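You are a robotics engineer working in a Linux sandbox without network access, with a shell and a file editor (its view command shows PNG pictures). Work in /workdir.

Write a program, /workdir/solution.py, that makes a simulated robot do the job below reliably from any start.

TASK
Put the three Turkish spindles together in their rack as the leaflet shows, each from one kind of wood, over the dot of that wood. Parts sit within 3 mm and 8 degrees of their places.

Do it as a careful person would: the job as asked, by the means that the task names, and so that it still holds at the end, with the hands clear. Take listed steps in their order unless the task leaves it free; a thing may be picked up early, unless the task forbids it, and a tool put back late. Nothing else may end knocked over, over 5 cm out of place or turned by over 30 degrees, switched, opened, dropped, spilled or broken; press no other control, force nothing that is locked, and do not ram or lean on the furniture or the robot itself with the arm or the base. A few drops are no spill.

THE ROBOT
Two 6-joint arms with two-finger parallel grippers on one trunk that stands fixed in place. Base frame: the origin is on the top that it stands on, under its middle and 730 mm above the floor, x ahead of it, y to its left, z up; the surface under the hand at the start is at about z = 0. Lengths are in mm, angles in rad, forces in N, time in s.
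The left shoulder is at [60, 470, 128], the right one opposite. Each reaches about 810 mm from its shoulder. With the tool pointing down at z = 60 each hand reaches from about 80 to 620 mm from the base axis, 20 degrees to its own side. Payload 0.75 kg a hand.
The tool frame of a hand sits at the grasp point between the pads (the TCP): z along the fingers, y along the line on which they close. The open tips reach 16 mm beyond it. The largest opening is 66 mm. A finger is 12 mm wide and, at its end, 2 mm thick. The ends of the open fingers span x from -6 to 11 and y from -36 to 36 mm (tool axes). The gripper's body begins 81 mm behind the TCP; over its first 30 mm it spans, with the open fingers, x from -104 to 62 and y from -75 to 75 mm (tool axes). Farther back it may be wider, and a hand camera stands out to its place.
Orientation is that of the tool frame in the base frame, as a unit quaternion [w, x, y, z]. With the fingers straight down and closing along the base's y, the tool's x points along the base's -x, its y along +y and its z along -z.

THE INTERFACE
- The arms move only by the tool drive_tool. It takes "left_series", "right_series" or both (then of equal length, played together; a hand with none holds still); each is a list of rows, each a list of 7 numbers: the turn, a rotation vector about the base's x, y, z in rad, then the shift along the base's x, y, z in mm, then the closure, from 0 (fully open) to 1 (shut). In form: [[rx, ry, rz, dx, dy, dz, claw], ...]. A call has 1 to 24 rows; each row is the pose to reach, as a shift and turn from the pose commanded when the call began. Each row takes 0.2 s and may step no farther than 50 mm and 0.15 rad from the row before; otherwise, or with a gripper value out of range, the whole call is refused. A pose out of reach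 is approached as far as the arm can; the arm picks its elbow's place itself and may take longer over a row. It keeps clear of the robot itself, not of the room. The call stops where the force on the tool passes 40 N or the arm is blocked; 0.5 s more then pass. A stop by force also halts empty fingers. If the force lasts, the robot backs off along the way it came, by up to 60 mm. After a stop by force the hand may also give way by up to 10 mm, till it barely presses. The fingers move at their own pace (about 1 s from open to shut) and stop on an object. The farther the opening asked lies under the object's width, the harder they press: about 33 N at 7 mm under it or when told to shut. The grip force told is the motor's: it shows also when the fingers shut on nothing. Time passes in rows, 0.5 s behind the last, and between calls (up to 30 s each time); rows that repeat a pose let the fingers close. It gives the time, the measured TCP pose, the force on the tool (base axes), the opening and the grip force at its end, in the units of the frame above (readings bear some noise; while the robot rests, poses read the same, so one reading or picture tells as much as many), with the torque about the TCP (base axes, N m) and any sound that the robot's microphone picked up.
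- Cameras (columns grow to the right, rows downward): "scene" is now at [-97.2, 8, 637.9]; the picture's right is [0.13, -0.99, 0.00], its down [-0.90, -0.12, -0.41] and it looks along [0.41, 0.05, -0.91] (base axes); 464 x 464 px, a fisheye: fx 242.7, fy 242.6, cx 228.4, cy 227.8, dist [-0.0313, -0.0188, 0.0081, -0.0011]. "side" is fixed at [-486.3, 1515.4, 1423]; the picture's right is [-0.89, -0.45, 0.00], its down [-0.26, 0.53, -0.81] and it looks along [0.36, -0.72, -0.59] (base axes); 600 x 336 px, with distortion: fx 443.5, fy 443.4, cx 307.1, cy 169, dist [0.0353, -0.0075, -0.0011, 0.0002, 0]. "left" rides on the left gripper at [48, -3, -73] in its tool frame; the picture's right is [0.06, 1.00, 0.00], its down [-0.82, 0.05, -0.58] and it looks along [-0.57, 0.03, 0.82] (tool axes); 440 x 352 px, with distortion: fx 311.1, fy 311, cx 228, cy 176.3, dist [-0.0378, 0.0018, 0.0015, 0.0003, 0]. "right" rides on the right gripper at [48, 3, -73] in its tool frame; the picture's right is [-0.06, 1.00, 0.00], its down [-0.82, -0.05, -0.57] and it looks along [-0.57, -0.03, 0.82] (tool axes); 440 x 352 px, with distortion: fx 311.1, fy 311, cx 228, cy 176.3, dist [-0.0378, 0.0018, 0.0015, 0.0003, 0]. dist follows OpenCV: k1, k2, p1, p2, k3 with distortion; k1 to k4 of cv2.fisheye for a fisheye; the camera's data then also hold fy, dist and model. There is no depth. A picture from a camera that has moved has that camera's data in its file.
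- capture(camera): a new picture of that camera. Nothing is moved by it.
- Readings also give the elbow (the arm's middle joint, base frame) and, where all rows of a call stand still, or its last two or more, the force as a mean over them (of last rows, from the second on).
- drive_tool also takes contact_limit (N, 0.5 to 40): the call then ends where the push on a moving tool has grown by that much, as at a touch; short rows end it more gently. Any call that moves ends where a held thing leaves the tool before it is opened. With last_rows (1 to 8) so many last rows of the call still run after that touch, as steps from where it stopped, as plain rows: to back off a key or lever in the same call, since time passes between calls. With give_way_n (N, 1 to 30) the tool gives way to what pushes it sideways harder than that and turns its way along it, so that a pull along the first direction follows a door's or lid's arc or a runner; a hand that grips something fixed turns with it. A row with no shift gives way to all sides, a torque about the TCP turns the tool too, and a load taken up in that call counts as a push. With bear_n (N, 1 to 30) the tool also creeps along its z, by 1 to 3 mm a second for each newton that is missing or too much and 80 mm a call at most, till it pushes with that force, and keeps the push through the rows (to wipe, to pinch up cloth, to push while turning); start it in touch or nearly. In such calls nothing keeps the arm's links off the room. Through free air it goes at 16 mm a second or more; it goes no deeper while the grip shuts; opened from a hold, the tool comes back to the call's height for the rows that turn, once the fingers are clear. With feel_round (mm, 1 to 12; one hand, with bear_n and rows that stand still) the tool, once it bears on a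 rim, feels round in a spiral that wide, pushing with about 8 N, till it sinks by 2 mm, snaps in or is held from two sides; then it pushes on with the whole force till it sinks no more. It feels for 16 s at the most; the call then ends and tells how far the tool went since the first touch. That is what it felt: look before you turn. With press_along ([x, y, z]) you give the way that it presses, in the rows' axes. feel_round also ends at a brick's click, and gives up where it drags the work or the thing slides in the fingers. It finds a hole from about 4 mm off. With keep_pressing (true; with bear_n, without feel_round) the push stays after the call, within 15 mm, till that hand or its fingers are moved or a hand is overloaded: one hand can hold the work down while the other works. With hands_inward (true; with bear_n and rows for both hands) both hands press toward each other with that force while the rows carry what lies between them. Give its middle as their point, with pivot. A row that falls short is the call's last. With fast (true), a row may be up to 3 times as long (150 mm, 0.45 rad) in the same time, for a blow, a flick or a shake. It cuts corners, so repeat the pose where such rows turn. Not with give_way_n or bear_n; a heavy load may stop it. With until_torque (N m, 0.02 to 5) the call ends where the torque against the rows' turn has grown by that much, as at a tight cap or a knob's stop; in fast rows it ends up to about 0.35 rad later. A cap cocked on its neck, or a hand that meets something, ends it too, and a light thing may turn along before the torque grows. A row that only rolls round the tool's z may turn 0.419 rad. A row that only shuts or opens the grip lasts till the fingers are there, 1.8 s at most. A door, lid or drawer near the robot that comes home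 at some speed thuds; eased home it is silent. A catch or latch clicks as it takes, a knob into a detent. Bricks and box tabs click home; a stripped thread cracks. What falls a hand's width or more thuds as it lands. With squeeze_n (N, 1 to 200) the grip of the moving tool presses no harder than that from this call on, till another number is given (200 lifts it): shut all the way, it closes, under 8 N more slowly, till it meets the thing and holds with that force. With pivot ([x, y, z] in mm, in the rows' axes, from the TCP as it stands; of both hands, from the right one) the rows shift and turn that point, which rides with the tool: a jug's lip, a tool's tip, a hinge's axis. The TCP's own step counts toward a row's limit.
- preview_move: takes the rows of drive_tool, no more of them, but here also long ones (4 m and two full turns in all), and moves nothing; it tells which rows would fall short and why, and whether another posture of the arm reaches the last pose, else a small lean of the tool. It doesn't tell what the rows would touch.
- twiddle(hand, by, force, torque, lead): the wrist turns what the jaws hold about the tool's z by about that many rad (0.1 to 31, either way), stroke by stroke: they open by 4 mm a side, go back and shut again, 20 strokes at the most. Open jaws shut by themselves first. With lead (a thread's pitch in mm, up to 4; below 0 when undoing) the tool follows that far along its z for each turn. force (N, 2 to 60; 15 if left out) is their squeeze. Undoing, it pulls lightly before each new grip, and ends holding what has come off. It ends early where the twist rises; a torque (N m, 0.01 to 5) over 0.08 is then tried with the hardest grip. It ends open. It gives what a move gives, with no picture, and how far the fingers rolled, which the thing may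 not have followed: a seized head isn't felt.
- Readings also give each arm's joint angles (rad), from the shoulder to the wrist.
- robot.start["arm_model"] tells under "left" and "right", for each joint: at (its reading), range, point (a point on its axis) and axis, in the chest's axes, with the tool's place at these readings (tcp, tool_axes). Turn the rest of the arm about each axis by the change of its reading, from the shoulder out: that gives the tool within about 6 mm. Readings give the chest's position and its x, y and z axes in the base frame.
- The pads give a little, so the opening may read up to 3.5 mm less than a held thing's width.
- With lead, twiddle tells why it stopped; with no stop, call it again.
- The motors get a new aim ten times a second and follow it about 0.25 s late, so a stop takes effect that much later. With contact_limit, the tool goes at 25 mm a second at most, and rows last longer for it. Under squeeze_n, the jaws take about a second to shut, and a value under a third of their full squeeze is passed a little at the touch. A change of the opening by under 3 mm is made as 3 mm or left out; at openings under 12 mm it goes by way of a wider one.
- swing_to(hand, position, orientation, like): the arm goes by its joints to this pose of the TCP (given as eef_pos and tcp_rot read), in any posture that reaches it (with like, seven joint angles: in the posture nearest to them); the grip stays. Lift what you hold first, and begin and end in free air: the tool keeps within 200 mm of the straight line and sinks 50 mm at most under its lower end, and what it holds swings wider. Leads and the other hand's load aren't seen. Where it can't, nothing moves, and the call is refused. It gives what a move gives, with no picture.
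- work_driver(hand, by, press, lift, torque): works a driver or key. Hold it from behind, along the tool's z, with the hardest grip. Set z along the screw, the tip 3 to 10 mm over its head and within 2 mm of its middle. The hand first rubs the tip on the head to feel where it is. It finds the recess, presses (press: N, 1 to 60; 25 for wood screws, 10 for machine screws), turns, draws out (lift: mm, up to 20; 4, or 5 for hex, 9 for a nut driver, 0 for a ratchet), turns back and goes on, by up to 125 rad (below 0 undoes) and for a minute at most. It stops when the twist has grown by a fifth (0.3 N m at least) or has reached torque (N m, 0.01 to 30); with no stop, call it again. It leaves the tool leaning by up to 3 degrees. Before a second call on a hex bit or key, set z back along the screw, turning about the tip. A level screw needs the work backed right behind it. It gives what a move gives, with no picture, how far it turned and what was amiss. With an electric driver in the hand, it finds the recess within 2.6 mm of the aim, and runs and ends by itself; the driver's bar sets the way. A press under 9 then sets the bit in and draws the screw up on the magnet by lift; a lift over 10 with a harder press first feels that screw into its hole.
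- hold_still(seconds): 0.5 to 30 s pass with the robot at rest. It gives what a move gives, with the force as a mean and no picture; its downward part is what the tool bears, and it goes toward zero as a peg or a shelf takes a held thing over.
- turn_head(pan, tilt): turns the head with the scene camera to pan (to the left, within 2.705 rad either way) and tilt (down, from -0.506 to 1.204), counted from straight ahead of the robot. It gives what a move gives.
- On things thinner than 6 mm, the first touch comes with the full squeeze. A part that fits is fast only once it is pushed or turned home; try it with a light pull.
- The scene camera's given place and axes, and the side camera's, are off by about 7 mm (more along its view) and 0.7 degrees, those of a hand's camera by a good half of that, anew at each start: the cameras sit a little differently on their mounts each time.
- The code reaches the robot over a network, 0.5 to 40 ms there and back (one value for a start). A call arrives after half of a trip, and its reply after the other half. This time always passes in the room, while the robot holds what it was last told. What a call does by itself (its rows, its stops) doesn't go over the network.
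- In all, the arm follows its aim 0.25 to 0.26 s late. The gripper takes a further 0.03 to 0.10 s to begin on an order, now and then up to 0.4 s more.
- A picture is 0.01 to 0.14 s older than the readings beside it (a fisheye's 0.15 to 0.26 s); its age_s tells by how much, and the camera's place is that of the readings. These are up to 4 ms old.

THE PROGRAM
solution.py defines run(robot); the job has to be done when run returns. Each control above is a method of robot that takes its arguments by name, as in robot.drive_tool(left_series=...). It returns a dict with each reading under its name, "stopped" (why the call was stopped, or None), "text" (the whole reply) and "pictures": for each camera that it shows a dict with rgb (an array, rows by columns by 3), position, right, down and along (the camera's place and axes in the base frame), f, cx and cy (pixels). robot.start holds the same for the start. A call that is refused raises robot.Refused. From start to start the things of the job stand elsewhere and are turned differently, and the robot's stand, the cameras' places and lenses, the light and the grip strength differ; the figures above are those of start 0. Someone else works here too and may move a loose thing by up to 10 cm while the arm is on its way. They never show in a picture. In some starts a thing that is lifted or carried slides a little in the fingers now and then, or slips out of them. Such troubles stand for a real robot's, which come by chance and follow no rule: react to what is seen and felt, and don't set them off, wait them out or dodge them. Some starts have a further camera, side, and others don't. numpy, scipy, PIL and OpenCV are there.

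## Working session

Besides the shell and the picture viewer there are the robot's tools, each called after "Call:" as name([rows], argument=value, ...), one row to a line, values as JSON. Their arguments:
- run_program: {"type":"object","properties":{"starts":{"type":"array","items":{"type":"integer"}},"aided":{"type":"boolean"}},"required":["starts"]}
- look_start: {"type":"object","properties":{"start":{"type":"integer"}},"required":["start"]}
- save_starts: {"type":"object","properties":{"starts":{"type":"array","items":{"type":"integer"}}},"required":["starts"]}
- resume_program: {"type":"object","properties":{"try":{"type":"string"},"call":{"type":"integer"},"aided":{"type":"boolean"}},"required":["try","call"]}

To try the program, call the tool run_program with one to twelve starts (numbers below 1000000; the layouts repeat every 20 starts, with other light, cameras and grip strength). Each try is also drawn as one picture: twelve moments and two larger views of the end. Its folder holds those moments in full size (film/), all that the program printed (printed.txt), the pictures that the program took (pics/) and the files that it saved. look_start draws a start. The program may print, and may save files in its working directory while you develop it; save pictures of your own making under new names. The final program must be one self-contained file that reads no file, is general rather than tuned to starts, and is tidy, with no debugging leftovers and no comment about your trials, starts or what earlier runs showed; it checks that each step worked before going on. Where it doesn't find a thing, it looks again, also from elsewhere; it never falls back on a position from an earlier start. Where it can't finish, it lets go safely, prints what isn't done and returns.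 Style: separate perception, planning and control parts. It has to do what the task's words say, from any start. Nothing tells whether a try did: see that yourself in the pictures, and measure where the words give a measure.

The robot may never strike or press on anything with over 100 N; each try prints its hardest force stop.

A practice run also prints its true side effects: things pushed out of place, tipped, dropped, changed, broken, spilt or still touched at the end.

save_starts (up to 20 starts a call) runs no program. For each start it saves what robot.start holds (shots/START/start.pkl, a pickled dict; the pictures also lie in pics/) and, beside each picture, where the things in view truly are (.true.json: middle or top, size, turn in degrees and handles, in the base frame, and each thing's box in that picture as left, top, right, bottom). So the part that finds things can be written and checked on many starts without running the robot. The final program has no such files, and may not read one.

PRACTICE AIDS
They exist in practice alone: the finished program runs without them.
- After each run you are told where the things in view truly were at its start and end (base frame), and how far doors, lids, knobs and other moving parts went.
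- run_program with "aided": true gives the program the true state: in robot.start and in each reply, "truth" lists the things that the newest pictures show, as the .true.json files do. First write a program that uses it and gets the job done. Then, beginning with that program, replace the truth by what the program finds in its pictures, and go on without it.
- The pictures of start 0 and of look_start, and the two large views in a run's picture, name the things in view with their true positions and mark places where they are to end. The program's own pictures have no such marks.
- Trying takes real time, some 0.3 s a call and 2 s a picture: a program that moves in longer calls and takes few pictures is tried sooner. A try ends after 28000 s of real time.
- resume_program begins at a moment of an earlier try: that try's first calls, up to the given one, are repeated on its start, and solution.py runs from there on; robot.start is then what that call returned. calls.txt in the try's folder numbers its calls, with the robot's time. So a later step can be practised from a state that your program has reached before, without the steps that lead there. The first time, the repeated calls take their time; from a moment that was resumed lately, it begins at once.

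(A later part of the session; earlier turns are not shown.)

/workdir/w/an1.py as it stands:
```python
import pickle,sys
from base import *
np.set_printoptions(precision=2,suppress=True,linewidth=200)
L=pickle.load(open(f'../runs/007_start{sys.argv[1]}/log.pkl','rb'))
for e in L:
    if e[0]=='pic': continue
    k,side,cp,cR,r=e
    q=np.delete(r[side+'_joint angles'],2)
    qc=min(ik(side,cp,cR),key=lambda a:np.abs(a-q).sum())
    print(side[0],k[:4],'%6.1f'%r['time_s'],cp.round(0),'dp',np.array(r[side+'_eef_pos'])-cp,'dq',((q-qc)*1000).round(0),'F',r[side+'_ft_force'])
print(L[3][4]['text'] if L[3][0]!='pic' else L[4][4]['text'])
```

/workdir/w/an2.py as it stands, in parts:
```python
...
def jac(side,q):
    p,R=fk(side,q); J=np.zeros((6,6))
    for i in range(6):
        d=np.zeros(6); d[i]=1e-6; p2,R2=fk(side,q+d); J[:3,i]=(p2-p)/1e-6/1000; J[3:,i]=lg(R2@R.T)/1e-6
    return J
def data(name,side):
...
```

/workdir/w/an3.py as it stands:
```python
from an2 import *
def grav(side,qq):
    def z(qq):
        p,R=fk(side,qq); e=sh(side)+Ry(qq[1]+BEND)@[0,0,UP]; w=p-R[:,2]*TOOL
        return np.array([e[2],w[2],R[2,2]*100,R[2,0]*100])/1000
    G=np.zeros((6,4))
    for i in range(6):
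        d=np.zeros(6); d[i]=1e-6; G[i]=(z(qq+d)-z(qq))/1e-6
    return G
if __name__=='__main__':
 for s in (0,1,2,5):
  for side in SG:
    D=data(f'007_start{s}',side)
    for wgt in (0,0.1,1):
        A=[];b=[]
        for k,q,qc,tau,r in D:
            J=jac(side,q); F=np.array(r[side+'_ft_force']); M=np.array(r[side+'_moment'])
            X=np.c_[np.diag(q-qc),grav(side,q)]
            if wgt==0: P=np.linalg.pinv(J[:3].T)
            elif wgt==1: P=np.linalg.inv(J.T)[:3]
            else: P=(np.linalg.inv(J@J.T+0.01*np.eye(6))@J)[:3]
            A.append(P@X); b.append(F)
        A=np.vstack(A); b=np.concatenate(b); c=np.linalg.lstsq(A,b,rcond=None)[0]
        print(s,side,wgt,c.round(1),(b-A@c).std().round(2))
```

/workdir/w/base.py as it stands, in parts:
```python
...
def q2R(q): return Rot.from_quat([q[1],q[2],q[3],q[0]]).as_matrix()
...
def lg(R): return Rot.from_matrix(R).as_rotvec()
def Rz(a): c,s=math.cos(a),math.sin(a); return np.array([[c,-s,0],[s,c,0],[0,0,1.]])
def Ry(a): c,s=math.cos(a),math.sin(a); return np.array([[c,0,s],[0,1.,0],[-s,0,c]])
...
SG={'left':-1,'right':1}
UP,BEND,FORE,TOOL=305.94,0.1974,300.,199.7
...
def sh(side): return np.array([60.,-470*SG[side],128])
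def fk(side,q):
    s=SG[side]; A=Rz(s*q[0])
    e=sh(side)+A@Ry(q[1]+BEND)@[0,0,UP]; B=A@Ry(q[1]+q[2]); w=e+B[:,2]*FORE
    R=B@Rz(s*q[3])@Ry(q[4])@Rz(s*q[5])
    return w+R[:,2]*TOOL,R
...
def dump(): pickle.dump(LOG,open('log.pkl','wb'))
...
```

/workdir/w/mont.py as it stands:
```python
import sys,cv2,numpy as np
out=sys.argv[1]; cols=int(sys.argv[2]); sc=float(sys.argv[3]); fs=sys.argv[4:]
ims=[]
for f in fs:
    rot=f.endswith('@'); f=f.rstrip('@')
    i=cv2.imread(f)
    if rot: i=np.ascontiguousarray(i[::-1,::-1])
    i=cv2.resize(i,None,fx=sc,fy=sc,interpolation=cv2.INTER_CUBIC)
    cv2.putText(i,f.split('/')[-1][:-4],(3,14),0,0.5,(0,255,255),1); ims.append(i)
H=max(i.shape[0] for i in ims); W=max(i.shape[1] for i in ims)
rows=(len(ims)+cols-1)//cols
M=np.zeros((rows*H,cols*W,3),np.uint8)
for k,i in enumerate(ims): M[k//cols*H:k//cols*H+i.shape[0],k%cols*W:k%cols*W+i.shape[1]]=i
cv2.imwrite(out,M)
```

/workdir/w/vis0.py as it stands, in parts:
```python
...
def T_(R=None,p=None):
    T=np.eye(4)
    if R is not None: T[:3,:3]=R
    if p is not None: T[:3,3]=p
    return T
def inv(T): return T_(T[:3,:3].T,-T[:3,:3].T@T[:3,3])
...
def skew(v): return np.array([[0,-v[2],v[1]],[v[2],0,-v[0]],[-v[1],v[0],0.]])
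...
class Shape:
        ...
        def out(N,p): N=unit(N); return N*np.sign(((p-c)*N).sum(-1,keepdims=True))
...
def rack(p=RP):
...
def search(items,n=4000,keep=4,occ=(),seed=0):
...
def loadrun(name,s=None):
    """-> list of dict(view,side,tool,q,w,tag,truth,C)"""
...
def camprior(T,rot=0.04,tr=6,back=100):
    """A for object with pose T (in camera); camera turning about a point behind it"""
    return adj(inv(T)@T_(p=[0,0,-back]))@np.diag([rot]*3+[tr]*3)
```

```bash
cd /workdir/w; for s in 0 1 2 5; do python an1.py $s 2>/dev/null | grep -B2 -A1 hold | grep -v '^--' | cut -c1-130; done; python an1.py 0 2>/dev/null| tail -52 | head -30 | cut -c1-130
```

```text
l swin   25.6 [270. 150. 195.] dp [  1.4  -0.8 -11.4] dq [ -4.  30.  -3.   4.   3. -12.] F [8.2, -14.2, 4.9]
l move   26.5 [270. 150. 165.] dp [ 0.5  0.6 -4.7] dq [-4. 10.  2.  4. -4. -7.] F [3.4, -5.1, 6.5]
l hold   29.0 [270. 150. 165.] dp [ 0.5  0.9 -5.7] dq [-4. 10.  4.  4. -4. -7.] F [2.4, -5.3, 5.1]
l hold   34.5 [270. 150. 165.] dp [ 0.1  1.5 -6.5] dq [-4. 10.  8.  4. -5. -7.] F [0.4, -2.2, 2.4]
l move   35.6 [272. 150. 165.] dp [-0.7  2.2 -6.4] dq [-3.  7. 11.  2. -4. -1.] F [-1.3, 1.3, 0.7]
r swin   90.4 [ 270. -110.  195.] dp [  1.2   1.  -15.4] dq [-4. 39. -5.  4.  7. -8.] F [7.8, 16.3, 3.7]
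r move   91.3 [ 270. -110.  165.] dp [ 0.1  0.1 -8. ] dq [ -2.  20.  -3.   5.   3. -12.] F [3.8, 9.7, 5.5]
r hold   93.8 [ 270. -110.  165.] dp [ 0.  -0.3 -8.5] dq [ -4.  20.  -1.   5.   3. -12.] F [3.0, 7.6, 3.7]
r hold   99.3 [ 270. -110.  165.] dp [ 0.2 -1.  -8.9] dq [ -4.  20.   2.   5.   1. -12.] F [2.2, 5.1, 2.0]
r move  100.4 [ 272. -110.  165.] dp [-0.7 -1.4 -9. ] dq [-2. 17.  5.  4.  1. -7.] F [-1.8, -1.2, -1.3]
l swin   25.9 [270. 150. 195.] dp [  0.8  -1.2 -11.4] dq [-2. 36. -8.  4. 12. -3.] F [6.8, -14.3, 3.4]
l move   26.8 [270. 150. 165.] dp [-0.1  0.5 -4.6] dq [-2. 16. -5.  4.  9. -3.] F [3.2, -5.6, 6.1]
l hold   29.4 [270. 150. 165.] dp [-0.2  0.7 -5.4] dq [-2. 16. -3.  4.  9. -3.] F [3.4, -4.7, 4.8]
l hold   34.9 [270. 150. 165.] dp [-0.6  1.1 -6.2] dq [-1. 16. -1.  4.  7. -3.] F [1.1, -2.4, 2.2]
l move   36.1 [272. 150. 165.] dp [-1.9  1.5 -6.2] dq [ 3. 13.  2.  2.  8.  3.] F [-2.7, 2.1, 0.1]
r swin   92.6 [ 270. -110.  195.] dp [  0.8   1.3 -14.3] dq [-2. 39. -7.  5. 11. -6.] F [7.2, 13.9, 2.9]
r move   93.5 [ 270. -110.  165.] dp [ 0.3  0.8 -6.5] dq [-2. 20. -6.  5.  6. -7.] F [3.2, 9.3, 4.8]
r hold   96.1 [ 270. -110.  165.] dp [ 0.2  0.2 -6.8] dq [-2. 20. -5.  3.  5. -7.] F [2.9, 6.4, 4.4]
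r hold  101.6 [ 270. -110.  165.] dp [ 0.  -0.2 -7.7] dq [-2. 20. -3.  3.  5. -7.] F [2.1, 4.4, 1.9]
r move  102.8 [ 272. -110.  165.] dp [-2.  -0.2 -7.7] dq [ 3. 17.  2.  2.  5. -2.] F [-1.0, 0.5, 0.1]
l swin   26.4 [270. 100. 195.] dp [ -1.2  -2.7 -15. ] dq [ 4. 41. -9.  4. 11.  4.] F [6.9, -17.7, 4.8]
l move   27.4 [270. 100. 165.] dp [-0.2  0.1 -8.4] dq [-1. 20. -3.  5.  7. -8.] F [3.5, -10.6, 5.6]
l hold   29.9 [270. 100. 165.] dp [-0.5  0.5 -9. ] dq [-1. 20. -1.  3.  5. -8.] F [3.0, -8.7, 3.6]
l hold   35.5 [270. 100. 165.] dp [-0.1  1.5 -9.5] dq [-3. 20.  3.  3.  3. -8.] F [0.8, -5.5, 1.9]
l move   36.7 [272. 100. 165.] dp [-1.5  1.8 -9.4] dq [ 1. 18.  6.  2.  3. -3.] F [-2.1, 0.8, 0.7]
r swin   92.2 [ 270. -160.  195.] dp [  1.1   0.6 -12.1] dq [-5. 33. -2.  6.  4. -8.] F [7.2, 13.0, 3.4]
r move   93.1 [ 270. -160.  165.] dp [-0.3 -0.9 -5.4] dq [ -3.  12.   2.   7.   1. -11.] F [2.2, 5.8, 3.9]
r hold   95.7 [ 270. -160.  165.] dp [-0.4 -1.3 -5.9] dq [ -3.  12.   4.   5.   1. -11.] F [1.5, 4.8, 3.9]
r hold  101.2 [ 270. -160.  165.] dp [-0.5 -1.7 -6.7] dq [ -3.  10.   5.   5.  -1. -11.] F [0.8, 2.8, 2.2]
r move  102.4 [ 272. -160.  165.] dp [-1.8 -2.  -6.5] dq [-2.  7.  9.  4. -0. -5.] F [-2.6, -1.7, -1.2]
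l swin   25.9 [270. 100. 195.] dp [ -1.2  -2.7 -15.8] dq [ 4. 42. -7.  2. 11.  9.] F [6.7, -16.8, 3.1]
l move   26.9 [270. 100. 165.] dp [-0.8 -1.  -7.5] dq [ 3. 22. -6.  3.  7. -2.] F [3.7, -8.3, 6.0]
l hold   29.4 [270. 100. 165.] dp [-0.7 -0.6 -8. ] dq [ 1. 22. -4.  3.  5. -1.] F [3.0, -8.0, 4.0]
l hold   35.0 [270. 100. 165.] dp [-0.7 -0.2 -9. ] dq [ 1. 22. -1.  2.  5. -1.] F [2.4, -4.5, 1.5]
l move   36.2 [272. 100. 165.] dp [-1.5  0.2 -8.9] dq [ 2. 20.  2.  1.  2.  4.] F [1.4, -5.5, 3.2]
r swin   91.6 [ 270. -160.  195.] dp [  1.    0.6 -11.9] dq [-5. 37. -5.  6. 11. -7.] F [7.6, 12.0, 3.6]
r move   92.6 [ 270. -160.  165.] dp [-0.2  0.2 -4. ] dq [-0. 14. -7.  4.  9. -2.] F [3.2, 3.6, 4.7]
r hold   95.1 [ 270. -160.  165.] dp [-0.4  0.  -4.5] dq [-0. 14. -5.  4.  9. -2.] F [2.6, 2.5, 3.3]
r hold  100.7 [ 270. -160.  165.] dp [-0.9 -0.3 -5.3] dq [-0. 16. -3.  4.  8. -2.] F [1.5, 0.1, 2.0]
r move  101.9 [ 272. -160.  165.] dp [-2.3 -0.7 -5.4] dq [ 4. 13.  1.  3.  9.  4.] F [-2.9, -2.4, 0.5]
r swin   90.4 [ 270. -110.  195.] dp [  1.2   1.  -15.4] dq [-4. 39. -5.  4.  7. -8.] F [7.8, 16.3, 3.7]
r move   91.3 [ 270. -110.  165.] dp [ 0.1  0.1 -8. ] dq [ -2.  20.  -3.   5.   3. -12.] F [3.8, 9.7, 5.5]
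r hold   93.8 [ 270. -110.  165.] dp [ 0.  -0.3 -8.5] dq [ -4.  20.  -1.   5.   3. -12.] F [3.0, 7.6, 3.7]
r hold   99.3 [ 270. -110.  165.] dp [ 0.2 -1.  -8.9] dq [ -4.  20.   2.   5.   1. -12.] F [2.2, 5.1, 2.0]
r move  100.4 [ 272. -110.  165.] dp [-0.7 -1.4 -9. ] dq [-2. 17.  5.  4.  1. -7.] F [-1.8, -1.2, -1.3]
r move  101.5 [ 274. -110.  165.] dp [-2.  -1.7 -8.7] dq [ 1. 15.  9.  3.  2. -4.] F [-3.4, -6.3, -3.0]
r move  102.7 [ 278. -110.  165.] dp [-2.8 -2.8 -8.1] dq [ 4.  9. 13. -0.  2. -2.] F [-6.6, -10.1, -5.8]
r move  103.8 [ 274. -110.  165.] dp [-0.6 -1.7 -7.8] dq [-1. 15.  6.  3.  2. -8.] F [-1.6, -5.8, -3.4]
r move  104.9 [ 272. -110.  165.] dp [ 0.4 -1.1 -7.7] dq [-2. 17.  2.  4.  1. -7.] F [2.3, 2.3, 0.4]
r move  106.0 [ 270. -110.  165.] dp [ 0.4  0.1 -7.6] dq [-2. 20. -1.  5.  1. -7.] F [2.1, 3.8, 0.5]
r move  107.2 [ 266. -110.  165.] dp [-0.3  1.1 -9.2] dq [ 0. 24. -3.  4.  1. -4.] F [6.3, 10.4, 3.0]
r move  108.3 [ 262. -110.  165.] dp [  0.    1.2 -11.2] dq [-1. 29. -2.  4.  0. -5.] F [6.6, 11.3, 1.9]
r move  109.4 [ 270. -110.  165.] dp [ -2.6  -1.9 -11.1] dq [ 5. 18. 11.  0.  1. -0.] F [-0.1, 0.7, -2.3]
r move  110.5 [ 270. -108.  165.] dp [ -2.1  -2.9 -10. ] dq [ 1. 12. 15.  1. -1. -3.] F [-4.4, -9.5, -4.4]
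r move  111.6 [ 270. -106.  165.] dp [-1.5 -3.4 -7.6] dq [-1.  7. 16.  1. -3. -5.] F [-5.0, -10.1, -5.9]
r move  112.8 [ 270. -102.  165.] dp [-0.1 -4.2 -5.1] dq [-4.  0. 16.  2. -3. -9.] F [-5.3, -14.8, -6.4]
r move  113.9 [ 270. -106.  165.] dp [-0.1 -0.2 -5.2] dq [-1. 12.  2.  1.  1. -5.] F [2.5, 5.4, 4.0]
r move  115.0 [ 270. -108.  165.] dp [ 0.1  0.  -6.9] dq [-1. 17. -1.  1.  3. -5.] F [2.7, 9.2, 5.4]
r move  116.1 [ 270. -110.  165.] dp [-0.2 -0.5 -9.9] dq [ 0. 23.  1.  0.  3. -4.] F [6.0, 12.8, 4.0]
r move  117.2 [ 270. -114.  165.] dp [  0.2  -0.3 -14.5] dq [-0. 35.  2.  0.  2. -7.] F [7.1, 16.3, 2.8]
r move  118.3 [ 270. -118.  165.] dp [  0.    0.1 -14.5] dq [-1. 36. -1.  1.  3. -5.] F [6.6, 16.8, 2.4]
r move  119.5 [ 270. -110.  165.] dp [  0.4  -4.3 -10.2] dq [ -7.  13.  16.   1.  -4. -11.] F [-3.4, -9.3, -6.8]
r move  120.6 [ 270. -110.  167.] dp [ 0.4 -3.8 -9.5] dq [ -5.  15.  13.   1.  -1. -10.] F [-3.7, -10.1, -6.5]
r move  121.7 [ 270. -110.  169.] dp [  0.4  -3.8 -11.2] dq [-5. 16. 16.  0. -7. -9.] F [-2.5, -9.2, -7.0]
r move  122.8 [ 270. -110.  173.] dp [ -0.1  -3.1 -12. ] dq [-4. 19. 15. -1. -3. -6.] F [-2.5, -7.2, -8.0]
r move  123.9 [ 270. -110.  169.] dp [ 0.  -2.8 -7.8] dq [-2. 16.  4.  2.  7. -9.] F [-0.1, -0.5, 0.4]
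r move  125.0 [ 270. -110.  167.] dp [ 0.1 -1.1 -5.5] dq [-2. 13. -1.  3.  6. -6.] F [3.2, 5.2, 4.8]
r move  126.2 [ 270. -110.  165.] dp [-0.1 -0.6 -4.5] dq [-2. 11. -1.  3.  5. -7.] F [3.3, 6.3, 6.4]
r move  127.3 [ 270. -110.  161.] dp [-0.2 -0.3 -3.1] dq [-2. 10. -4.  5.  5. -5.] F [2.1, 2.4, 4.9]
r move  128.4 [ 270. -110.  157.] dp [-0.6 -0.7 -2.7] dq [-2.  7.  1.  4.  3. -6.] F [1.1, 4.4, 6.7]
```

```bash
cd /workdir; cat > w/an4.py <<'E'
import sys,pickle,time; sys.path.insert(0,'w')
from vis0 import *
np.set_printoptions(precision=2,suppress=True,linewidth=200)
RK=rack(); res={}
for s in (0,1,2,5):
    D=loadrun(f'007_start{s}'); out=[]
    t=[t for t in D[0]['truth'] if t['name']=='spindle rack'] or [t for t in D[0]['r']['truth'] if t['name']=='spindle rack']
    Tr=T_(p=[315,t[0]['centre'][1],9]); t0=time.time()
    for d in D:
        T=inv(d['tool']@d['C'])@Tr
        r=search([(d['v'],RK,T,camprior(T))])
        if r is None: continue
        tool=Tr@inv(r['T'][0])@inv(d['C']); E=inv(d['tool'])@tool
        out.append(dict(side=d['side'],tag=d['tag'],q=d['q'],tool=d['tool'],true=tool,sup=r['sup'][0],score=r['score'],C=d['C'],T=r['T'][0],H=r['H'],A=camprior(T),r=d['r']))
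    res[s]=out; print(s,time.time()-t0,np.array([o['sup'] for o in out]))
pickle.dump(res,open('w/fit7.pkl','wb'))
E
python w/an4.py; cat > w/an5.py <<'E'
import sys,pickle,time; sys.path.insert(0,'w')
from vis0 import *
np.set_printoptions(precision=2,suppress=True,linewidth=200)
res=pickle.load(open('w/fit7.pkl','rb'))
qs=np.array([o['q'] for s in res for o in res[s]])
print('quant',[abs(np.exp(2j*np.pi*qs[:,i]/(2*np.pi/4096)).mean()).round(2) for i in range(6)])
for o in res[0][:30]:
    print(o['side'][0],o['tag'],'%.2f'%o['sup'],o['tool'][:3,3],'dp',o['true'][:3,3]-o['tool'][:3,3],'dr',lg(o['tool'][:3,:3].T@o['true'][:3,:3])*1000)
E
python w/an5.py
```

```text
0 11.129395723342896 [0.76 0.77 0.77 0.77 0.73 0.75 0.74 0.74 0.76 0.77 0.78 0.76 0.79 0.8  0.78 0.78 0.78 0.77 0.78 0.78 0.78 0.77 0.77 0.78 0.77 0.77 0.77 0.79 0.78 0.78 0.78 0.77 0.77 0.76 0.76 0.74 0.69 0.73 0.71
 0.72 0.71 0.66 0.7  0.75 0.71 0.73 0.74 0.73 0.71 0.74 0.73 0.73 0.73 0.74 0.74 0.73 0.74 0.72 0.73 0.74 0.73 0.73 0.73 0.73 0.74 0.74 0.75 0.74 0.72 0.73]
1 12.200759649276733 [0.74 0.75 0.77 0.73 0.72 0.73 0.72 0.74 0.72 0.74 0.76 0.73 0.75 0.76 0.76 0.76 0.75 0.75 0.76 0.76 0.76 0.74 0.76 0.75 0.75 0.75 0.76 0.74 0.75 0.75 0.76 0.75 0.75 0.76 0.76 0.79 0.76 0.76 0.76
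 0.78 0.77 0.74 0.75 0.79 0.78 0.78 0.78 0.78 0.77 0.79 0.79 0.79 0.79 0.79 0.78 0.79 0.8  0.8  0.8  0.79 0.79 0.79 0.79 0.79 0.79 0.79 0.79 0.79 0.79 0.79]
2 10.781991243362427 [0.72 0.74 0.74 0.73 0.69 0.72 0.71 0.73 0.72 0.73 0.74 0.74 0.75 0.75 0.74 0.75 0.75 0.74 0.75 0.75 0.74 0.75 0.74 0.75 0.74 0.74 0.74 0.74 0.74 0.74 0.75 0.74 0.75 0.74 0.73 0.72 0.73 0.71 0.74
 0.73 0.72 0.73 0.76 0.73 0.74 0.75 0.73 0.73 0.73 0.75 0.75 0.75 0.75 0.75 0.76 0.76 0.75 0.76 0.75 0.76 0.75 0.75 0.75 0.75 0.76 0.75 0.76 0.75 0.76 0.75]
5 10.695718765258789 [0.74 0.75 0.76 0.75 0.74 0.74 0.74 0.73 0.74 0.76 0.77 0.76 0.77 0.76 0.76 0.77 0.76 0.76 0.77 0.76 0.75 0.76 0.77 0.76 0.76 0.77 0.77 0.76 0.75 0.75 0.76 0.76 0.76 0.76 0.76 0.78 0.76 0.74 0.76
 0.75 0.73 0.75 0.78 0.76 0.76 0.76 0.78 0.78 0.77 0.78 0.78 0.78 0.78 0.79 0.78 0.78 0.78 0.78 0.79 0.77 0.78 0.78 0.78 0.79 0.79 0.79 0.78 0.78 0.77 0.78]
quant [np.float64(0.04), np.float64(0.11), np.float64(0.03), np.float64(0.06), np.float64(0.07), np.float64(0.03)]
l far 0.76 [252.6 138.2 186.4] dp [-1.54  1.67  0.49] dr [38.75 15.39 -7.51]
l far 0.77 [248.1 136.  188.7] dp [-1.5   1.48  0.34] dr [38.09 21.09 -3.39]
l far 0.77 [245.9 132.8 173.9] dp [-1.61  1.38  0.59] dr [15.44 35.71 -6.51]
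l far 0.77 [278.5  52.6 190.6] dp [-1.1   2.32  0.71] dr [-21.43  33.95   7.13]
l far 0.73 [284.  165.3 177.3] dp [-2.27  1.97 -0.86] dr [ 40.47 -13.53  -6.92]
l far 0.75 [259.3 157.5 195.1] dp [-1.88  1.2   0.39] dr [43.46  6.35 -0.83]
l far 0.74 [285.1 103.7 172.4] dp [-1.35  1.62  1.  ] dr [ 39.31 -11.47  -9.39]
l far 0.74 [246.8  75.2 178.3] dp [-0.85  1.98  0.11] dr [33.93 26.11 -1.25]
l far 0.76 [229.2  28.8 177.7] dp [0.74 2.8  0.54] dr [ 14.54  36.07 -11.61]
l far 0.77 [237.   14.2 185.2] dp [-0.05  2.59  0.49] dr [12.57 39.02  0.97]
l far 0.78 [259.1  76.5 165.9] dp [-0.86  1.53  0.57] dr [ 4.49 41.65  0.51]
l far 0.76 [262.5 -39.  177.9] dp [ 0.51  3.3  -2.1 ] dr [-35.44  15.18  11.88]
l far 0.79 [345.8 192.9 188.6] dp [-0.97  0.69  0.3 ] dr [ 20.41 -48.05   2.17]
l far 0.80 [360.9 126.1 177.4] dp [-0.68  1.63  1.21] dr [ -0.19 -44.39   2.72]
l step 0.78 [270.5 150.6 160.3] dp [-0.99  2.25 -0.98] dr [ 25.39  24.43 -17.33]
l step 0.78 [270.5 150.9 159.3] dp [-1.11  2.44 -0.8 ] dr [ 24.63  24.91 -17.49]
l step 0.78 [270.1 151.5 158.5] dp [-0.88  2.43 -0.99] dr [ 25.37  25.9  -17.37]
l step 0.77 [271.3 152.2 158.6] dp [-1.03  2.35 -1.13] dr [ 25.04  26.65 -16.57]
l step 0.78 [275.  152.5 158.7] dp [-1.16  2.27 -0.92] dr [ 24.86  24.15 -17.57]
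l step 0.78 [272.9 151.  158.8] dp [-1.05  2.5  -0.95] dr [ 26.28  25.59 -17.46]
l step 0.78 [270.4 149.7 158.8] dp [-1.06  2.43 -1.01] dr [ 24.89  24.94 -17.35]
l step 0.77 [262.7 148.8 155.1] dp [-1.01  2.59 -0.98] dr [ 24.07  23.83 -18.74]
l step 0.77 [267.4 151.8 155.4] dp [-1.16  2.36 -1.04] dr [ 24.61  24.47 -16.41]
l step 0.78 [268.2 152.2 155.6] dp [-1.3   2.34 -1.05] dr [ 24.53  23.76 -16.75]
l step 0.77 [269.4 156.9 154.3] dp [-1.05  2.56 -0.99] dr [ 23.84  25.27 -16.41]
l step 0.77 [268.9 156.  155. ] dp [-1.42  2.48 -1.16] dr [ 25.97  24.01 -15.79]
l step 0.77 [267.6 153.8 156.5] dp [-1.28  2.27 -1.09] dr [ 24.55  25.81 -18.48]
l step 0.79 [267.6 146.  159.4] dp [-1.22  2.57 -0.97] dr [ 25.86  25.13 -17.5 ]
l step 0.78 [268.5 149.5 156.8] dp [-1.35  2.39 -1.21] dr [ 23.65  25.1  -18.15]
l step 0.78 [268.5 149.7 156.8] dp [-1.34  2.29 -1.2 ] dr [ 23.39  25.56 -16.83]
```

```bash
cd /workdir; cat > w/an6.py <<'E'
import sys,pickle,time; sys.path.insert(0,'w')
from vis0 import *
from an2 import jac
from an3 import grav
np.set_printoptions(precision=1,suppress=True,linewidth=200)
res=pickle.load(open('w/fit7.pkl','rb'))
for s in (0,1):
  for side in SG:
    O=[o for o in res[s] if o['side']==side][:15]
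    for o in O:
        dr=lg(o['true'][:3,:3]@o['tool'][:3,:3].T); dp=o['true'][:3,3]-o['tool'][:3,3]
        az=SG[side]*o['q'][0]
        print(s,side[0],(o['q']*57.3).round(0),'dp',Rz(-az)@dp,'dr',Rz(-az)@dr*1000,'dq',np.linalg.solve(jac(side,o['q']),np.r_[dp/1000,dr])*1000)
E
python w/an6.py
```

```text
0 l [61.  2. 96. -2. 77. 23.] dp [-2.2 -0.5  0.5] dr [-42.2  -0.5   3.6] dq [-21.3  -7.7   7.   44.8  -0.5 -23.9]
0 l [61.  3. 93. -2. 81. 29.] dp [-2.  -0.6  0.3] dr [-43.6   0.4   1.7] dq [-21.5  -6.6   6.3  44.9  -0.  -25.1]
0 l [61.  2. 98.  1. 74. 64.] dp [-2.  -0.7  0.6] dr [-39.3   1.6   2.6] dq [-19.2  -5.7   5.3  42.4   2.3 -24.2]
0 l [ 62.  23.  65.   0.  93. 118.] dp [-2.6  0.1  0.7] dr [-40.1   2.8  -6.7] dq [-17.1  -8.1  10.4  39.9   0.4 -22.4]
0 l [ 58.   0. 100.  -8.  74. -23.] dp [-2.9 -0.9 -0.9] dr [-43.    3.7   2.9] dq [-21.1  -6.8   7.   46.5  -0.  -26.9]
0 l [58.  2. 94. -1. 84. 10.] dp [-2.  -0.9  0.4] dr [-43.9  -1.4   0.6] dq [-21.1  -7.7   8.   44.2  -1.9 -25. ]
0 l [ 57.  10.  88.   2.  75. -15.] dp [-2.1 -0.3  1. ] dr [-41.8  -0.6   4.6] dq [-19.4  -7.8   8.4  44.7  -0.4 -21.3]
0 l [66. 13. 83. -3. 81. 37.] dp [-2.2  0.   0.1] dr [-42.8   0.2  -1.3] dq [-20.2  -7.5   8.8  44.5  -2.4 -25.8]
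0 l [69. 12. 85.  1. 67. 66.] dp [-2.3  1.7  0.5] dr [-40.6   1.3   0.9] dq [-22.5  -7.3   8.5  48.6   0.3 -28.9]
0 l [69. 20. 71. -1. 80. 75.] dp [-2.4  0.9  0.5] dr [-40.3  -2.2  -7.2] dq [-19.7 -11.   15.   44.6  -6.6 -28.2]
0 l [63. 17. 80. -1. 83. 83.] dp [-1.8 -0.1  0.6] dr [-41.9   1.   -0.6] dq [-18.8  -5.7   6.2  42.2   0.2 -24.2]
0 l [ 75.  39.  42. -19.  95. 144.] dp [-3.1  1.3 -2.1] dr [-37.3  10.9 -10.9] dq [-15.9 -10.5  17.3  39.   -3.  -21.2]
0 l [ 44.   8.  87.  -0.  85. -74.] dp [-1.2 -0.2  0.3] dr [-51.8   6.7  -1.7] dq [-25.3   0.4  -1.6  51.6   7.8 -32. ]
0 l [ 48.  19.  74.   1.  85. -94.] dp [-1.7  0.6  1.2] dr [-44.2   2.7  -3.9] dq [-20.8  -4.3   2.9  45.    4.5 -27.1]
0 l [ 61.  -3. 108. -10.  61.  36.] dp [-2.5  0.2 -1. ] dr [-37.8   4.8   9.5] dq [-20.9  -4.3   3.5  45.4   1.8 -24.8]
0 r [ 71.  -3. 103. -13.  72.  62.] dp [8.1 6.2 0.8] dr [-35.9 -29.6  40.6] dq [ 35.7   3.1   1.4 -39.1 -32.8   9.7]
0 r [ 76.  20.  74. -12.  71. 105.] dp [8.2 6.7 0.6] dr [-38.  -26.9  38.8] dq [ 25.8   6.5  -2.2 -37.4 -32.7  -4. ]
0 r [ 46.   1. 100.   9.  70. -44.] dp [ 3.1  4.6 -0.1] dr [-29.9 -43.   30.4] dq [ 26.5 -13.8  18.3 -28.1 -47.1  -6. ]
0 r [ 56.  14.  80.   2.  83. -25.] dp [ 4.9  5.7 -1.1] dr [-31.  -40.   31.3] dq [ 26.9  -9.5  18.1 -30.6 -48.5  -4.5]
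0 r [68. 36. 46.  0. 97. 69.] dp [ 7.   5.9 -2.9] dr [-35.  -38.6  29.5] dq [ 24.6  -6.2  20.6 -35.3 -53.   -9.6]
0 r [63. 17. 76. -0. 82.  1.] dp [ 6.3  6.3 -1.5] dr [-30.3 -40.4  32. ] dq [ 26.7  -5.7  15.5 -30.1 -50.2  -3.1]
0 r [ 64.  21.  69.  -4.  88. 125.] dp [ 6.4  6.  -1.2] dr [-38.9 -34.1  34.5] dq [ 29.2  -3.3  11.5 -38.9 -42.6  -2.3]
0 r [65. 17. 81. -3. 84. 75.] dp [ 6.8  5.9 -2. ] dr [-36.7 -34.7  36.6] dq [ 30.4  -0.8   8.7 -37.4 -42.6   1.4]
0 r [69. 14. 85. -0. 65. 70.] dp [ 7.   6.4 -0.3] dr [-39.7 -36.9  34.3] dq [ 28.5   0.9   6.7 -40.4 -44.5   0.6]
0 r [66. 13. 81. -1. 87. 58.] dp [ 6.7  5.9 -2.2] dr [-34.4 -38.6  35.5] dq [ 30.3  -3.2  11.7 -34.7 -47.1  -1.3]
0 r [ 74.  45.  32.  -8. 101.  65.] dp [ 7.7  6.1 -1.9] dr [-34.1 -33.7  31.7] dq [ 22.9  -4.2  18.4 -33.  -49.6  -9.9]
0 r [ 75.  17.  82. -14.  79.  72.] dp [ 8.6  6.7 -0.7] dr [-35.9 -29.1  45.2] dq [ 30.3   4.4   2.4 -37.6 -37.   -0.4]
0 r [ 62.  17.  77.  -4.  84. -17.] dp [ 6.1  6.2 -1.1] dr [-32.8 -35.7  37.3] dq [ 28.2  -5.3  13.8 -33.  -44.6  -3.5]
0 r [ 56.   7.  92.   0.  79. -10.] dp [ 5.2  5.6 -1.2] dr [-32.6 -42.   37.4] dq [ 30.3  -9.5  17.4 -32.9 -49.9  -2.2]
0 r [ 64.   4. 100. -11.  63.  39.] dp [6.5 7.  0.9] dr [-34.5 -33.7  42.2] dq [ 31.6  -3.    9.7 -39.  -40.1   6.6]
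1 l [61.  2. 96. -2. 77. 23.] dp [1.6 0.1 1.3] dr [ 17.5  -8.2 -38.9] dq [  7.4  -1.5  -1.5 -15.1  -6.3 -29.4]
1 l [61.  3. 93. -2. 81. 29.] dp [1.4 0.3 1.2] dr [ 15.5  -8.4 -38.6] dq [  6.7  -2.1  -0.8 -14.5  -6.3 -30. ]
1 l [61.  2. 98.  1. 74. 64.] dp [ 1.6 -0.1  1.2] dr [ 21.4  -6.2 -39.4] dq [  9.8   0.8  -4.8 -19.3  -2.  -26.3]
1 l [ 63.  23.  65.  -0.  93. 119.] dp [ 0.9 -0.4  1.3] dr [ 20.   -6.  -36.4] dq [  9.5  -1.1  -2.6 -20.4  -2.4 -27.6]
1 l [ 58.   1. 100.  -8.  74. -23.] dp [ 1.5 -0.3  1.6] dr [ 17.4  -4.6 -38.6] dq [  8.4  -2.   -1.1 -15.   -5.  -27.2]
1 l [58.  2. 94. -0. 84. 10.] dp [1.1 0.2 1. ] dr [ 13.8  -8.3 -37.6] dq [  6.7  -2.3  -0.5 -13.6  -5.7 -29.4]
1 l [ 58.  10.  89.   2.  75. -15.] dp [ 0.9 -0.4  1.2] dr [ 19.8  -8.9 -38.3] dq [  8.5  -2.4  -0.6 -16.6  -5.  -27.9]
1 l [66. 13. 82. -3. 81. 38.] dp [ 1.7 -0.1  1.3] dr [ 14.7  -8.4 -39.2] dq [  5.9  -1.6  -1.3 -12.9  -7.2 -31.8]
1 l [69. 12. 85.  1. 67. 66.] dp [ 1.4 -0.1  1.6] dr [ 23.5  -9.2 -38.6] dq [  6.2  -1.4  -1.9 -15.5  -5.6 -31.5]
1 l [69. 20. 71. -1. 80. 75.] dp [ 1.1 -0.2  1.4] dr [ 22.4  -8.3 -37.4] dq [  7.7  -2.4   0.  -18.   -6.4 -29.6]
1 l [63. 17. 80. -1. 83. 82.] dp [ 1.4 -0.3  1.1] dr [ 19.2  -6.8 -38.1] dq [  9.3  -0.5  -2.7 -19.3  -3.8 -26.6]
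1 l [ 75.  39.  42. -19.  95. 144.] dp [ 1.2 -1.4  2.7] dr [ 21.5   7.1 -30.8] dq [  9.7   4.6 -12.9 -20.6   6.7 -28. ]
1 l [ 44.   8.  87.   0.  85. -75.] dp [1.1 0.2 0.3] dr [  7.    0.  -39.9] dq [  3.1   3.7  -6.1  -7.4   2.5 -36.1]
1 l [ 48.  19.  74.   1.  85. -94.] dp [ 0.7 -0.5  0.9] dr [ 15.2  -4.3 -38. ] dq [  7.4  -0.2  -2.9 -14.4  -0.7 -29.9]
1 l [ 61.  -3. 108. -10.  62.  37.] dp [ 2.2 -0.6  1.8] dr [ 22.3   0.1 -37.8] dq [  9.5   2.3  -6.4 -17.2   0.3 -24.8]
1 r [ 72.  -3. 103. -13.  73.  63.] dp [ 8.4 10.9  1.8] dr [-22.2 -34.5  87.4] dq [ 38.4  -6.8   7.7 -19.9 -44.5 -36.5]
1 r [ 76.  20.  74. -12.  71. 105.] dp [ 8.4 11.2  3.3] dr [-35.1 -33.4  83.8] dq [ 29.2  -4.3   6.3 -23.4 -45.5 -46.2]
1 r [ 46.   1. 100.   9.  71. -44.] dp [2.5 6.9 1.9] dr [-24.3 -62.5  74.8] dq [ 26.2 -24.3  27.  -14.7 -57.5 -56. ]
1 r [ 56.  14.  80.   2.  83. -25.] dp [4.6 9.  0.7] dr [-17.1 -56.6  79.5] dq [ 26.7 -21.1  29.7 -13.5 -63.  -54.8]
1 r [68. 36. 46.  0. 97. 69.] dp [ 6.7 10.  -0.5] dr [-15.6 -53.9  78.3] dq [ 25.  -23.4  43.1 -15.7 -73.5 -55.4]
1 r [63. 17. 77. -0. 82.  1.] dp [5.8 9.7 0.9] dr [-18.1 -53.8  79.6] dq [ 27.1 -17.9  26.4 -14.4 -62.4 -51.4]
1 r [ 64.  21.  69.  -4.  88. 125.] dp [6.  9.6 0.4] dr [-21.  -45.   83.8] dq [ 28.6 -15.4  24.5 -19.4 -57.5 -51.4]
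1 r [65. 16. 81. -3. 83. 75.] dp [ 6.9  9.7 -0.2] dr [-15.4 -46.4  81.8] dq [ 29.8 -11.3  17.6 -16.9 -55.6 -46.5]
1 r [69. 14. 85. -1. 66. 70.] dp [ 6.9 10.1  2.7] dr [-36.4 -52.4  78.8] dq [ 30.  -10.9  16.4 -24.2 -58.2 -46.4]
1 r [66. 13. 82. -1. 87. 58.] dp [7.  9.8 0. ] dr [-14.7 -50.3  78.7] dq [ 30.9 -11.9  16.3 -16.1 -55.8 -45.1]
1 r [ 74.  45.  32.  -8. 101.  65.] dp [ 7.5 10.1  0.3] dr [-19.5 -44.2  82.8] dq [ 24.4 -31.8  61.5 -15.4 -81.3 -52.2]
1 r [ 75.  17.  82. -14.  79.  72.] dp [ 8.7 11.   0.8] dr [-20.7 -34.5  89.5] dq [ 32.3  -7.   12.  -20.8 -50.9 -43.5]
1 r [ 62.  17.  77.  -5.  84. -17.] dp [5.7 9.6 0.6] dr [-14.7 -47.   84.3] dq [ 27.1 -17.7  26.2 -13.5 -59.7 -51.6]
1 r [ 56.   7.  92.   1.  80. -10.] dp [4.6 8.6 0.2] dr [-14.7 -55.8  81.3] dq [ 28.2 -20.9  27.9 -13.3 -62.3 -51.5]
1 r [ 64.   4. 100. -11.  63.  39.] dp [ 6.2 10.9  2.6] dr [-27.4 -39.6  87.7] dq [ 32.9 -13.8  17.7 -21.2 -51.5 -41.8]
```

```bash
cd /workdir; cat > w/an7.py <<'E'
import sys,pickle,time; sys.path.insert(0,'w')
from vis0 import *
from an2 import jac
from an3 import grav
np.set_printoptions(precision=1,suppress=True,linewidth=200)
res=pickle.load(open('w/fit7.pkl','rb'))
def blocks(side,o):
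    q=o['q']; J=jac(side,q); J[:3]*=1000; p=o['tool'][:3,3]; R=o['tool'][:3,:3]; G=grav(side,q)
    B={}
    B['off']=J*0.03
    B['bt']=np.vstack([np.eye(3),np.zeros((3,3))])*5
    B['br']=np.vstack([-skew(p-sh(side)),np.eye(3)])*0.01
    B['tt']=np.vstack([R,np.zeros((3,3))])*2
    B['tr']=np.vstack([np.zeros((3,3)),R])*0.01
    tq=G@np.array([10,12,5,0])  # Nm
    B['sag']=J[:,1:5]*tq[1:5]*np.array([.002,.003,.02,.02])
    B['gain']=J*(q-np.array([1,.2,1.4,0,1.3,.5]))*0.01
    return B
for keys in (['off'],['off','bt'],['off','tt','tr'],['off','bt','tt','tr'],['off','bt','tt','tr','br'],['off','bt','tt','tr','sag'],['off','bt','tt','tr','gain'],['off','bt','tt','tr','br','sag','gain']):
  print(keys); tot=[]
  for s in (0,1,2,5):
    for side in SG:
        O=[o for o in res[s] if o['side']==side][:15]; A=[];b=[]; W=np.array([1/.3]*3+[1/.002]*3)
        for o in O:
            dr=lg(o['true'][:3,:3]@o['tool'][:3,:3].T); dp=o['true'][:3,3]-o['tool'][:3,3]; B=blocks(side,o)
            A.append(np.hstack([B[k] for k in keys])*W[:,None]); b.append(np.r_[dp,dr]*W)
        A=np.vstack(A); b=np.concatenate(b); x=np.linalg.solve(A.T@A+np.eye(A.shape[1]),A.T@b); r=(b-A@x).reshape(-1,6)/W
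        tot.append(np.r_[r[:,:3].std(0)*10,r[:,3:].std(0)*1000])
        if len(keys)>=7 or keys==['off','bt','tt','tr']: print('   ',s,side[0],x)
  print(np.mean(tot,0))
E
python w/an7.py
```

```text
['off']
[7.5 7.5 5.1 3.2 3.  2.8]
['off', 'bt']
[3.5 5.  3.5 2.7 3.  2.5]
['off', 'tt', 'tr']
[6.  6.6 4.9 2.3 2.5 2.6]
['off', 'bt', 'tt', 'tr']
    0 l [-0.5 -0.1 -0.   1.5  0.2 -0.6  0.2  0.4 -0.2 -0.  -0.  -0.4  0.2 -0.2  0.2]
    0 r [ 0.1  0.3 -0.1 -1.  -1.3 -0.8 -2.1  0.3  0.1 -0.2  0.1  0.  -0.  -0.5 -0.3]
    1 l [ 0.2 -0.1 -0.3 -0.5  0.2 -0.9 -0.1 -0.2 -0.6 -0.  -0.  -0.5  0.2 -0.3  0.3]
    1 r [ 0.1  0.1 -0.3 -0.5 -1.5 -2.3 -2.5  0.1 -0.3 -0.   0.1 -0.4 -0.1 -0.3 -0.8]
    2 l [-0.2 -0.2 -0.4  0.6  0.2 -0.2  0.   0.2 -1.4 -0.  -0.2 -1.5  0.3 -0.1  0.1]
    2 r [-0.4 -0.2 -0.3  0.8  1.   0.2  0.6 -0.1 -1.  -0.   0.  -0.7 -0.3 -0.4  0. ]
    5 l [ 0.1 -0.1 -0.2 -0.4 -0.2 -1.6 -0.4 -0.2 -1.4  0.2 -0.1 -1.6  0.3 -0.3  0.6]
    5 r [ 0.8  0.3 -0.8 -3.  -0.4  0.2 -1.8  0.9 -1.4 -0.1 -0.1 -1.3  0.  -0.3  0.1]
[3.2 4.4 3.4 1.8 2.3 2.5]
['off', 'bt', 'tt', 'tr', 'br']
[3.1 4.1 2.5 1.8 2.1 2.4]
['off', 'bt', 'tt', 'tr', 'sag']
[3.2 4.1 3.3 1.7 2.2 2.5]
['off', 'bt', 'tt', 'tr', 'gain']
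[3.1 3.7 3.3 1.6 2.1 2.2]
['off', 'bt', 'tt', 'tr', 'br', 'sag', 'gain']
    0 l [-0.5  0.2  0.1  1.5  0.2 -0.6  0.3  0.3 -0.2 -0.  -0.  -0.4  0.2 -0.2  0.2 -0.4 -0.3  0.1  0.2  0.1 -0.   0.2  0.   0.1 -0.2 -0.1 -0.2 -0. ]
    0 r [ 0.1 -0.1 -0.1 -0.8 -1.2 -0.8 -1.7  0.3 -0.2 -0.1  0.1 -0.1 -0.1 -0.4 -0.3 -0.7 -0.4  0.  -0.3  0.3  0.1  0.1 -0.1 -0.2  0.1 -0.  -0.2 -0. ]
    1 l [ 0.1  0.1 -0.2 -0.6  0.1 -0.9 -0.3 -0.3 -0.5 -0.   0.  -0.4  0.2 -0.3  0.3 -0.6  0.  -0.1  0.   0.2 -0.2  0.2 -0.1 -0.2 -0.2 -0.2 -0.3 -0. ]
    1 r [ 0.1  0.1 -0.2 -0.4 -1.5 -2.3 -2.4 -0.1 -0.3  0.   0.2 -0.3 -0.1 -0.3 -0.7 -0.3 -0.1  0.   0.   0.4 -0.1  0.2 -0.2 -0.   0.1 -0.2 -0.3  0. ]
    2 l [-0.1 -0.2 -0.4  0.4  0.3 -0.2 -0.3  0.1 -1.3  0.1 -0.1 -1.1  0.2 -0.1  0.  -0.3  0.8  0.1  0.   0.2 -0.4 -0.5 -0.4 -0.1 -0.3 -0.4 -0.5 -0.2]
    2 r [-0.3 -0.5 -0.4  0.7  1.   0.3  0.7  0.1 -0.8  0.1  0.  -0.3 -0.3 -0.5  0.1 -0.6  0.5 -0.1  0.2 -0.6 -0.5 -0.4 -0.3 -0.4 -1.  -0.5 -1.3 -0.2]
    5 l [ 0.2 -0.3 -0.6 -0.3  0.1 -1.6 -0.  -0.1 -1.7  0.4 -0.2 -0.7  0.4 -0.2  0.6 -0.  -0.4 -0.1 -0.5 -0.3 -0.4 -1.1 -0.9 -0.2  0.1 -0.5 -0.4 -0.4]
    5 r [ 0.7 -0.  -0.6 -2.7 -0.4  0.2 -1.2  1.1 -1.4  0.2  0.  -1.3 -0.2 -0.2  0.  -0.9 -0.6  0.3  0.2 -0.6 -0.6 -0.5 -0.6 -0.8 -1.3 -0.6 -1.3 -0.1]
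[3.  3.6 2.4 1.6 2.  2.1]
```

```bash
cd /workdir/w; cat > an8.py <<'E'
from an2 import *
import base
E=[];A=[];Er=[];El=[]
for s in (0,1,2,5):
  for side in SG:
    D=data(f'007_start{s}',side); e=[]
    for k,q,qc,tau,r in D:
        p,R=fk(side,q); e.append(np.r_[np.array(r[side+'_eef_pos'])-p,1000*lg(q2R(r[side+'_tcp_rot'])@R.T),np.array(r[side+'_elbow'])-(sh(side)+Rz(SG[side]*q[0])@Ry(q[1]+BEND)@[0,0,UP])])
    e=np.array(e); print(s,side,e.mean(0).round(2),e.std(0).round(2))
L=pickle.load(open('../runs/007_start0/log.pkl','rb'))
for i,e in enumerate(L[:60]):
    if e[0]=='pic' and i>55 or i==3:
        p=e[3]['pictures']['left']; print({k:v for k,v in p.items() if k!='rgb'}); r=L[i-1][4]
        R=q2R(r['left_tcp_rot']); print(R.T@(np.array(p['position'])-r['left_eef_pos']),R.T@p['right'],R.T@p['along'])
print(L[3][3].keys(), L[3][3]['text'])
S=pickle.load(open('../shots/3/start.pkl','rb')); print(S.keys()); print(S['arm_model']['right'])
E
python an8.py; cd ..; python w/mont.py w/m0.png 5 0.62 $(for i in 1 2 3 4 5 7 8 9 13 18; do echo shots/$i/pics/000_scene.png; done)
```

```text
0 left [-0.17  0.32  0.03 -0.61 -0.4   0.54 -0.24  0.39  0.  ] [0.29 0.28 0.33 1.21 1.2  1.18 0.28 0.3  0.34]
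0 right [-0.11 -0.34  0.25  0.59 -0.82 -0.66 -0.27 -0.37  0.26] [0.3  0.26 0.32 1.44 1.02 1.06 0.29 0.33 0.26]
1 left [-0.11  0.34  0.02 -0.91 -0.49  0.5  -0.18  0.44 -0.06] [0.29 0.23 0.27 1.46 0.94 1.03 0.3  0.43 0.32]
1 right [-0.08 -0.31  0.15  0.85 -0.7  -0.9  -0.26 -0.46  0.15] [0.24 0.21 0.34 1.21 0.87 0.95 0.31 0.28 0.29]
2 left [-0.15  0.39 -0.01 -0.29 -0.65  0.55 -0.11  0.37  0.2 ] [0.28 0.18 0.36 1.21 1.02 1.04 0.3  0.33 0.29]
2 right [-0.21 -0.32  0.02  0.52 -0.42 -0.59 -0.26 -0.47  0.13] [0.25 0.29 0.33 1.08 1.1  1.09 0.27 0.33 0.24]
5 left [-0.13  0.35  0.12 -0.67 -0.51  0.77 -0.24  0.42 -0.04] [0.28 0.26 0.28 1.13 0.87 1.08 0.29 0.38 0.28]
5 right [-0.17 -0.35  0.03  0.46 -0.46 -0.73 -0.27 -0.45  0.27] [0.28 0.24 0.35 1.17 1.21 1.06 0.36 0.34 0.3 ]
{'position': array([209. , 170.5, 254. ]), 'right': array([ 0.579,  0.815, -0.009]), 'down': array([ 0.62 , -0.433,  0.654]), 'along': array([ 0.529, -0.385, -0.756]), 'f': 311.1, 'cx': 228.0, 'cy': 176.3, 'fy': 311.0, 'dist': array([-0.038,  0.002,  0.002,  0.   ,  0.   ]), 'model': 'radial', 'age_s': 0.023}
[ 47.287  -2.412 -72.609] [0.06  0.998 0.   ] [-0.576  0.035  0.817]
{'position': array([210.8, 185.2, 210.7]), 'right': array([ 0.427,  0.904, -0.001]), 'down': array([ 0.57 , -0.268,  0.777]), 'along': array([ 0.702, -0.332, -0.63 ]), 'f': 311.1, 'cx': 228.0, 'cy': 176.3, 'fy': 311.0, 'dist': array([-0.038,  0.002,  0.002,  0.   ,  0.   ]), 'model': 'radial', 'age_s': 0.045}
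[ 47.177  -2.307 -72.006] [ 0.059  0.998 -0.001] [-0.575  0.034  0.818]
{'position': array([210.1, 184.7, 211.4]), 'right': array([ 0.428,  0.904, -0.003]), 'down': array([ 0.57 , -0.267,  0.777]), 'along': array([ 0.702, -0.335, -0.629]), 'f': 311.1, 'cx': 228.0, 'cy': 176.3, 'fy': 311.0, 'dist': array([-0.038,  0.002,  0.002,  0.   ,  0.   ]), 'model': 'radial', 'age_s': 0.045}
[ 47.531  -2.051 -72.102] [0.058 0.998 0.002] [-0.575  0.032  0.817]
dict_keys(['stopped', 'text', 'taken', 'truth', 'pictures']) taken
dict_keys(['stopped', 'text', 'time_s', 'left_eef_pos', 'left_tcp_rot', 'left_ft_force', 'left_moment', 'left_width', 'left_finger_force', 'left_joint angles', 'left_elbow', 'right_eef_pos', 'right_tcp_rot', 'right_ft_force', 'right_moment', 'right_width', 'right_finger_force', 'right_joint angles', 'right_elbow', 'chest position', 'chest axes', 'head pan, tilt', 'pictures', 'arm_model'])
{'at': [0.68347, 0.0288, 0.0, 1.46171, 0.0, 1.66243, 0.6812], 'range': [[-3.05433, 3.05433], [-1.81514, 1.22173], [0.0, 0.0], [0.03491, 3.10669], [-3.05433, 3.05433], [-1.8326, 2.19911], [-3.05433, 3.05433]], 'point': [[60.0, -470.0, -48.0], [60.0, -470.0, 0.0], [60.0, -470.0, 0.0], [112.8, -427.0, 298.2], [267.4, -301.1, 314.3], [344.7, -238.1, 322.3], [343.8, -238.9, 217.6]], 'axis': [[0.0, 0.0, 1.0], [-0.6315, 0.7754, 0.0], [0.0, 0.0, 0.0], [-0.6315, 0.7754, 0.0], [0.7729, 0.6294, 0.0804], [-0.6315, 0.7754, -0.0001], [-0.0086, -0.0071, -0.9999]], 'slides': [False, False, False, False, False, False, False], 'tcp': [343.1, -239.6, 122.6], 'tool_axes': [[-1.0, -0.0013, 0.0079], [-0.0014, 1.0, -0.0071], [-0.0079, -0.0071, -0.9999]]}
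```

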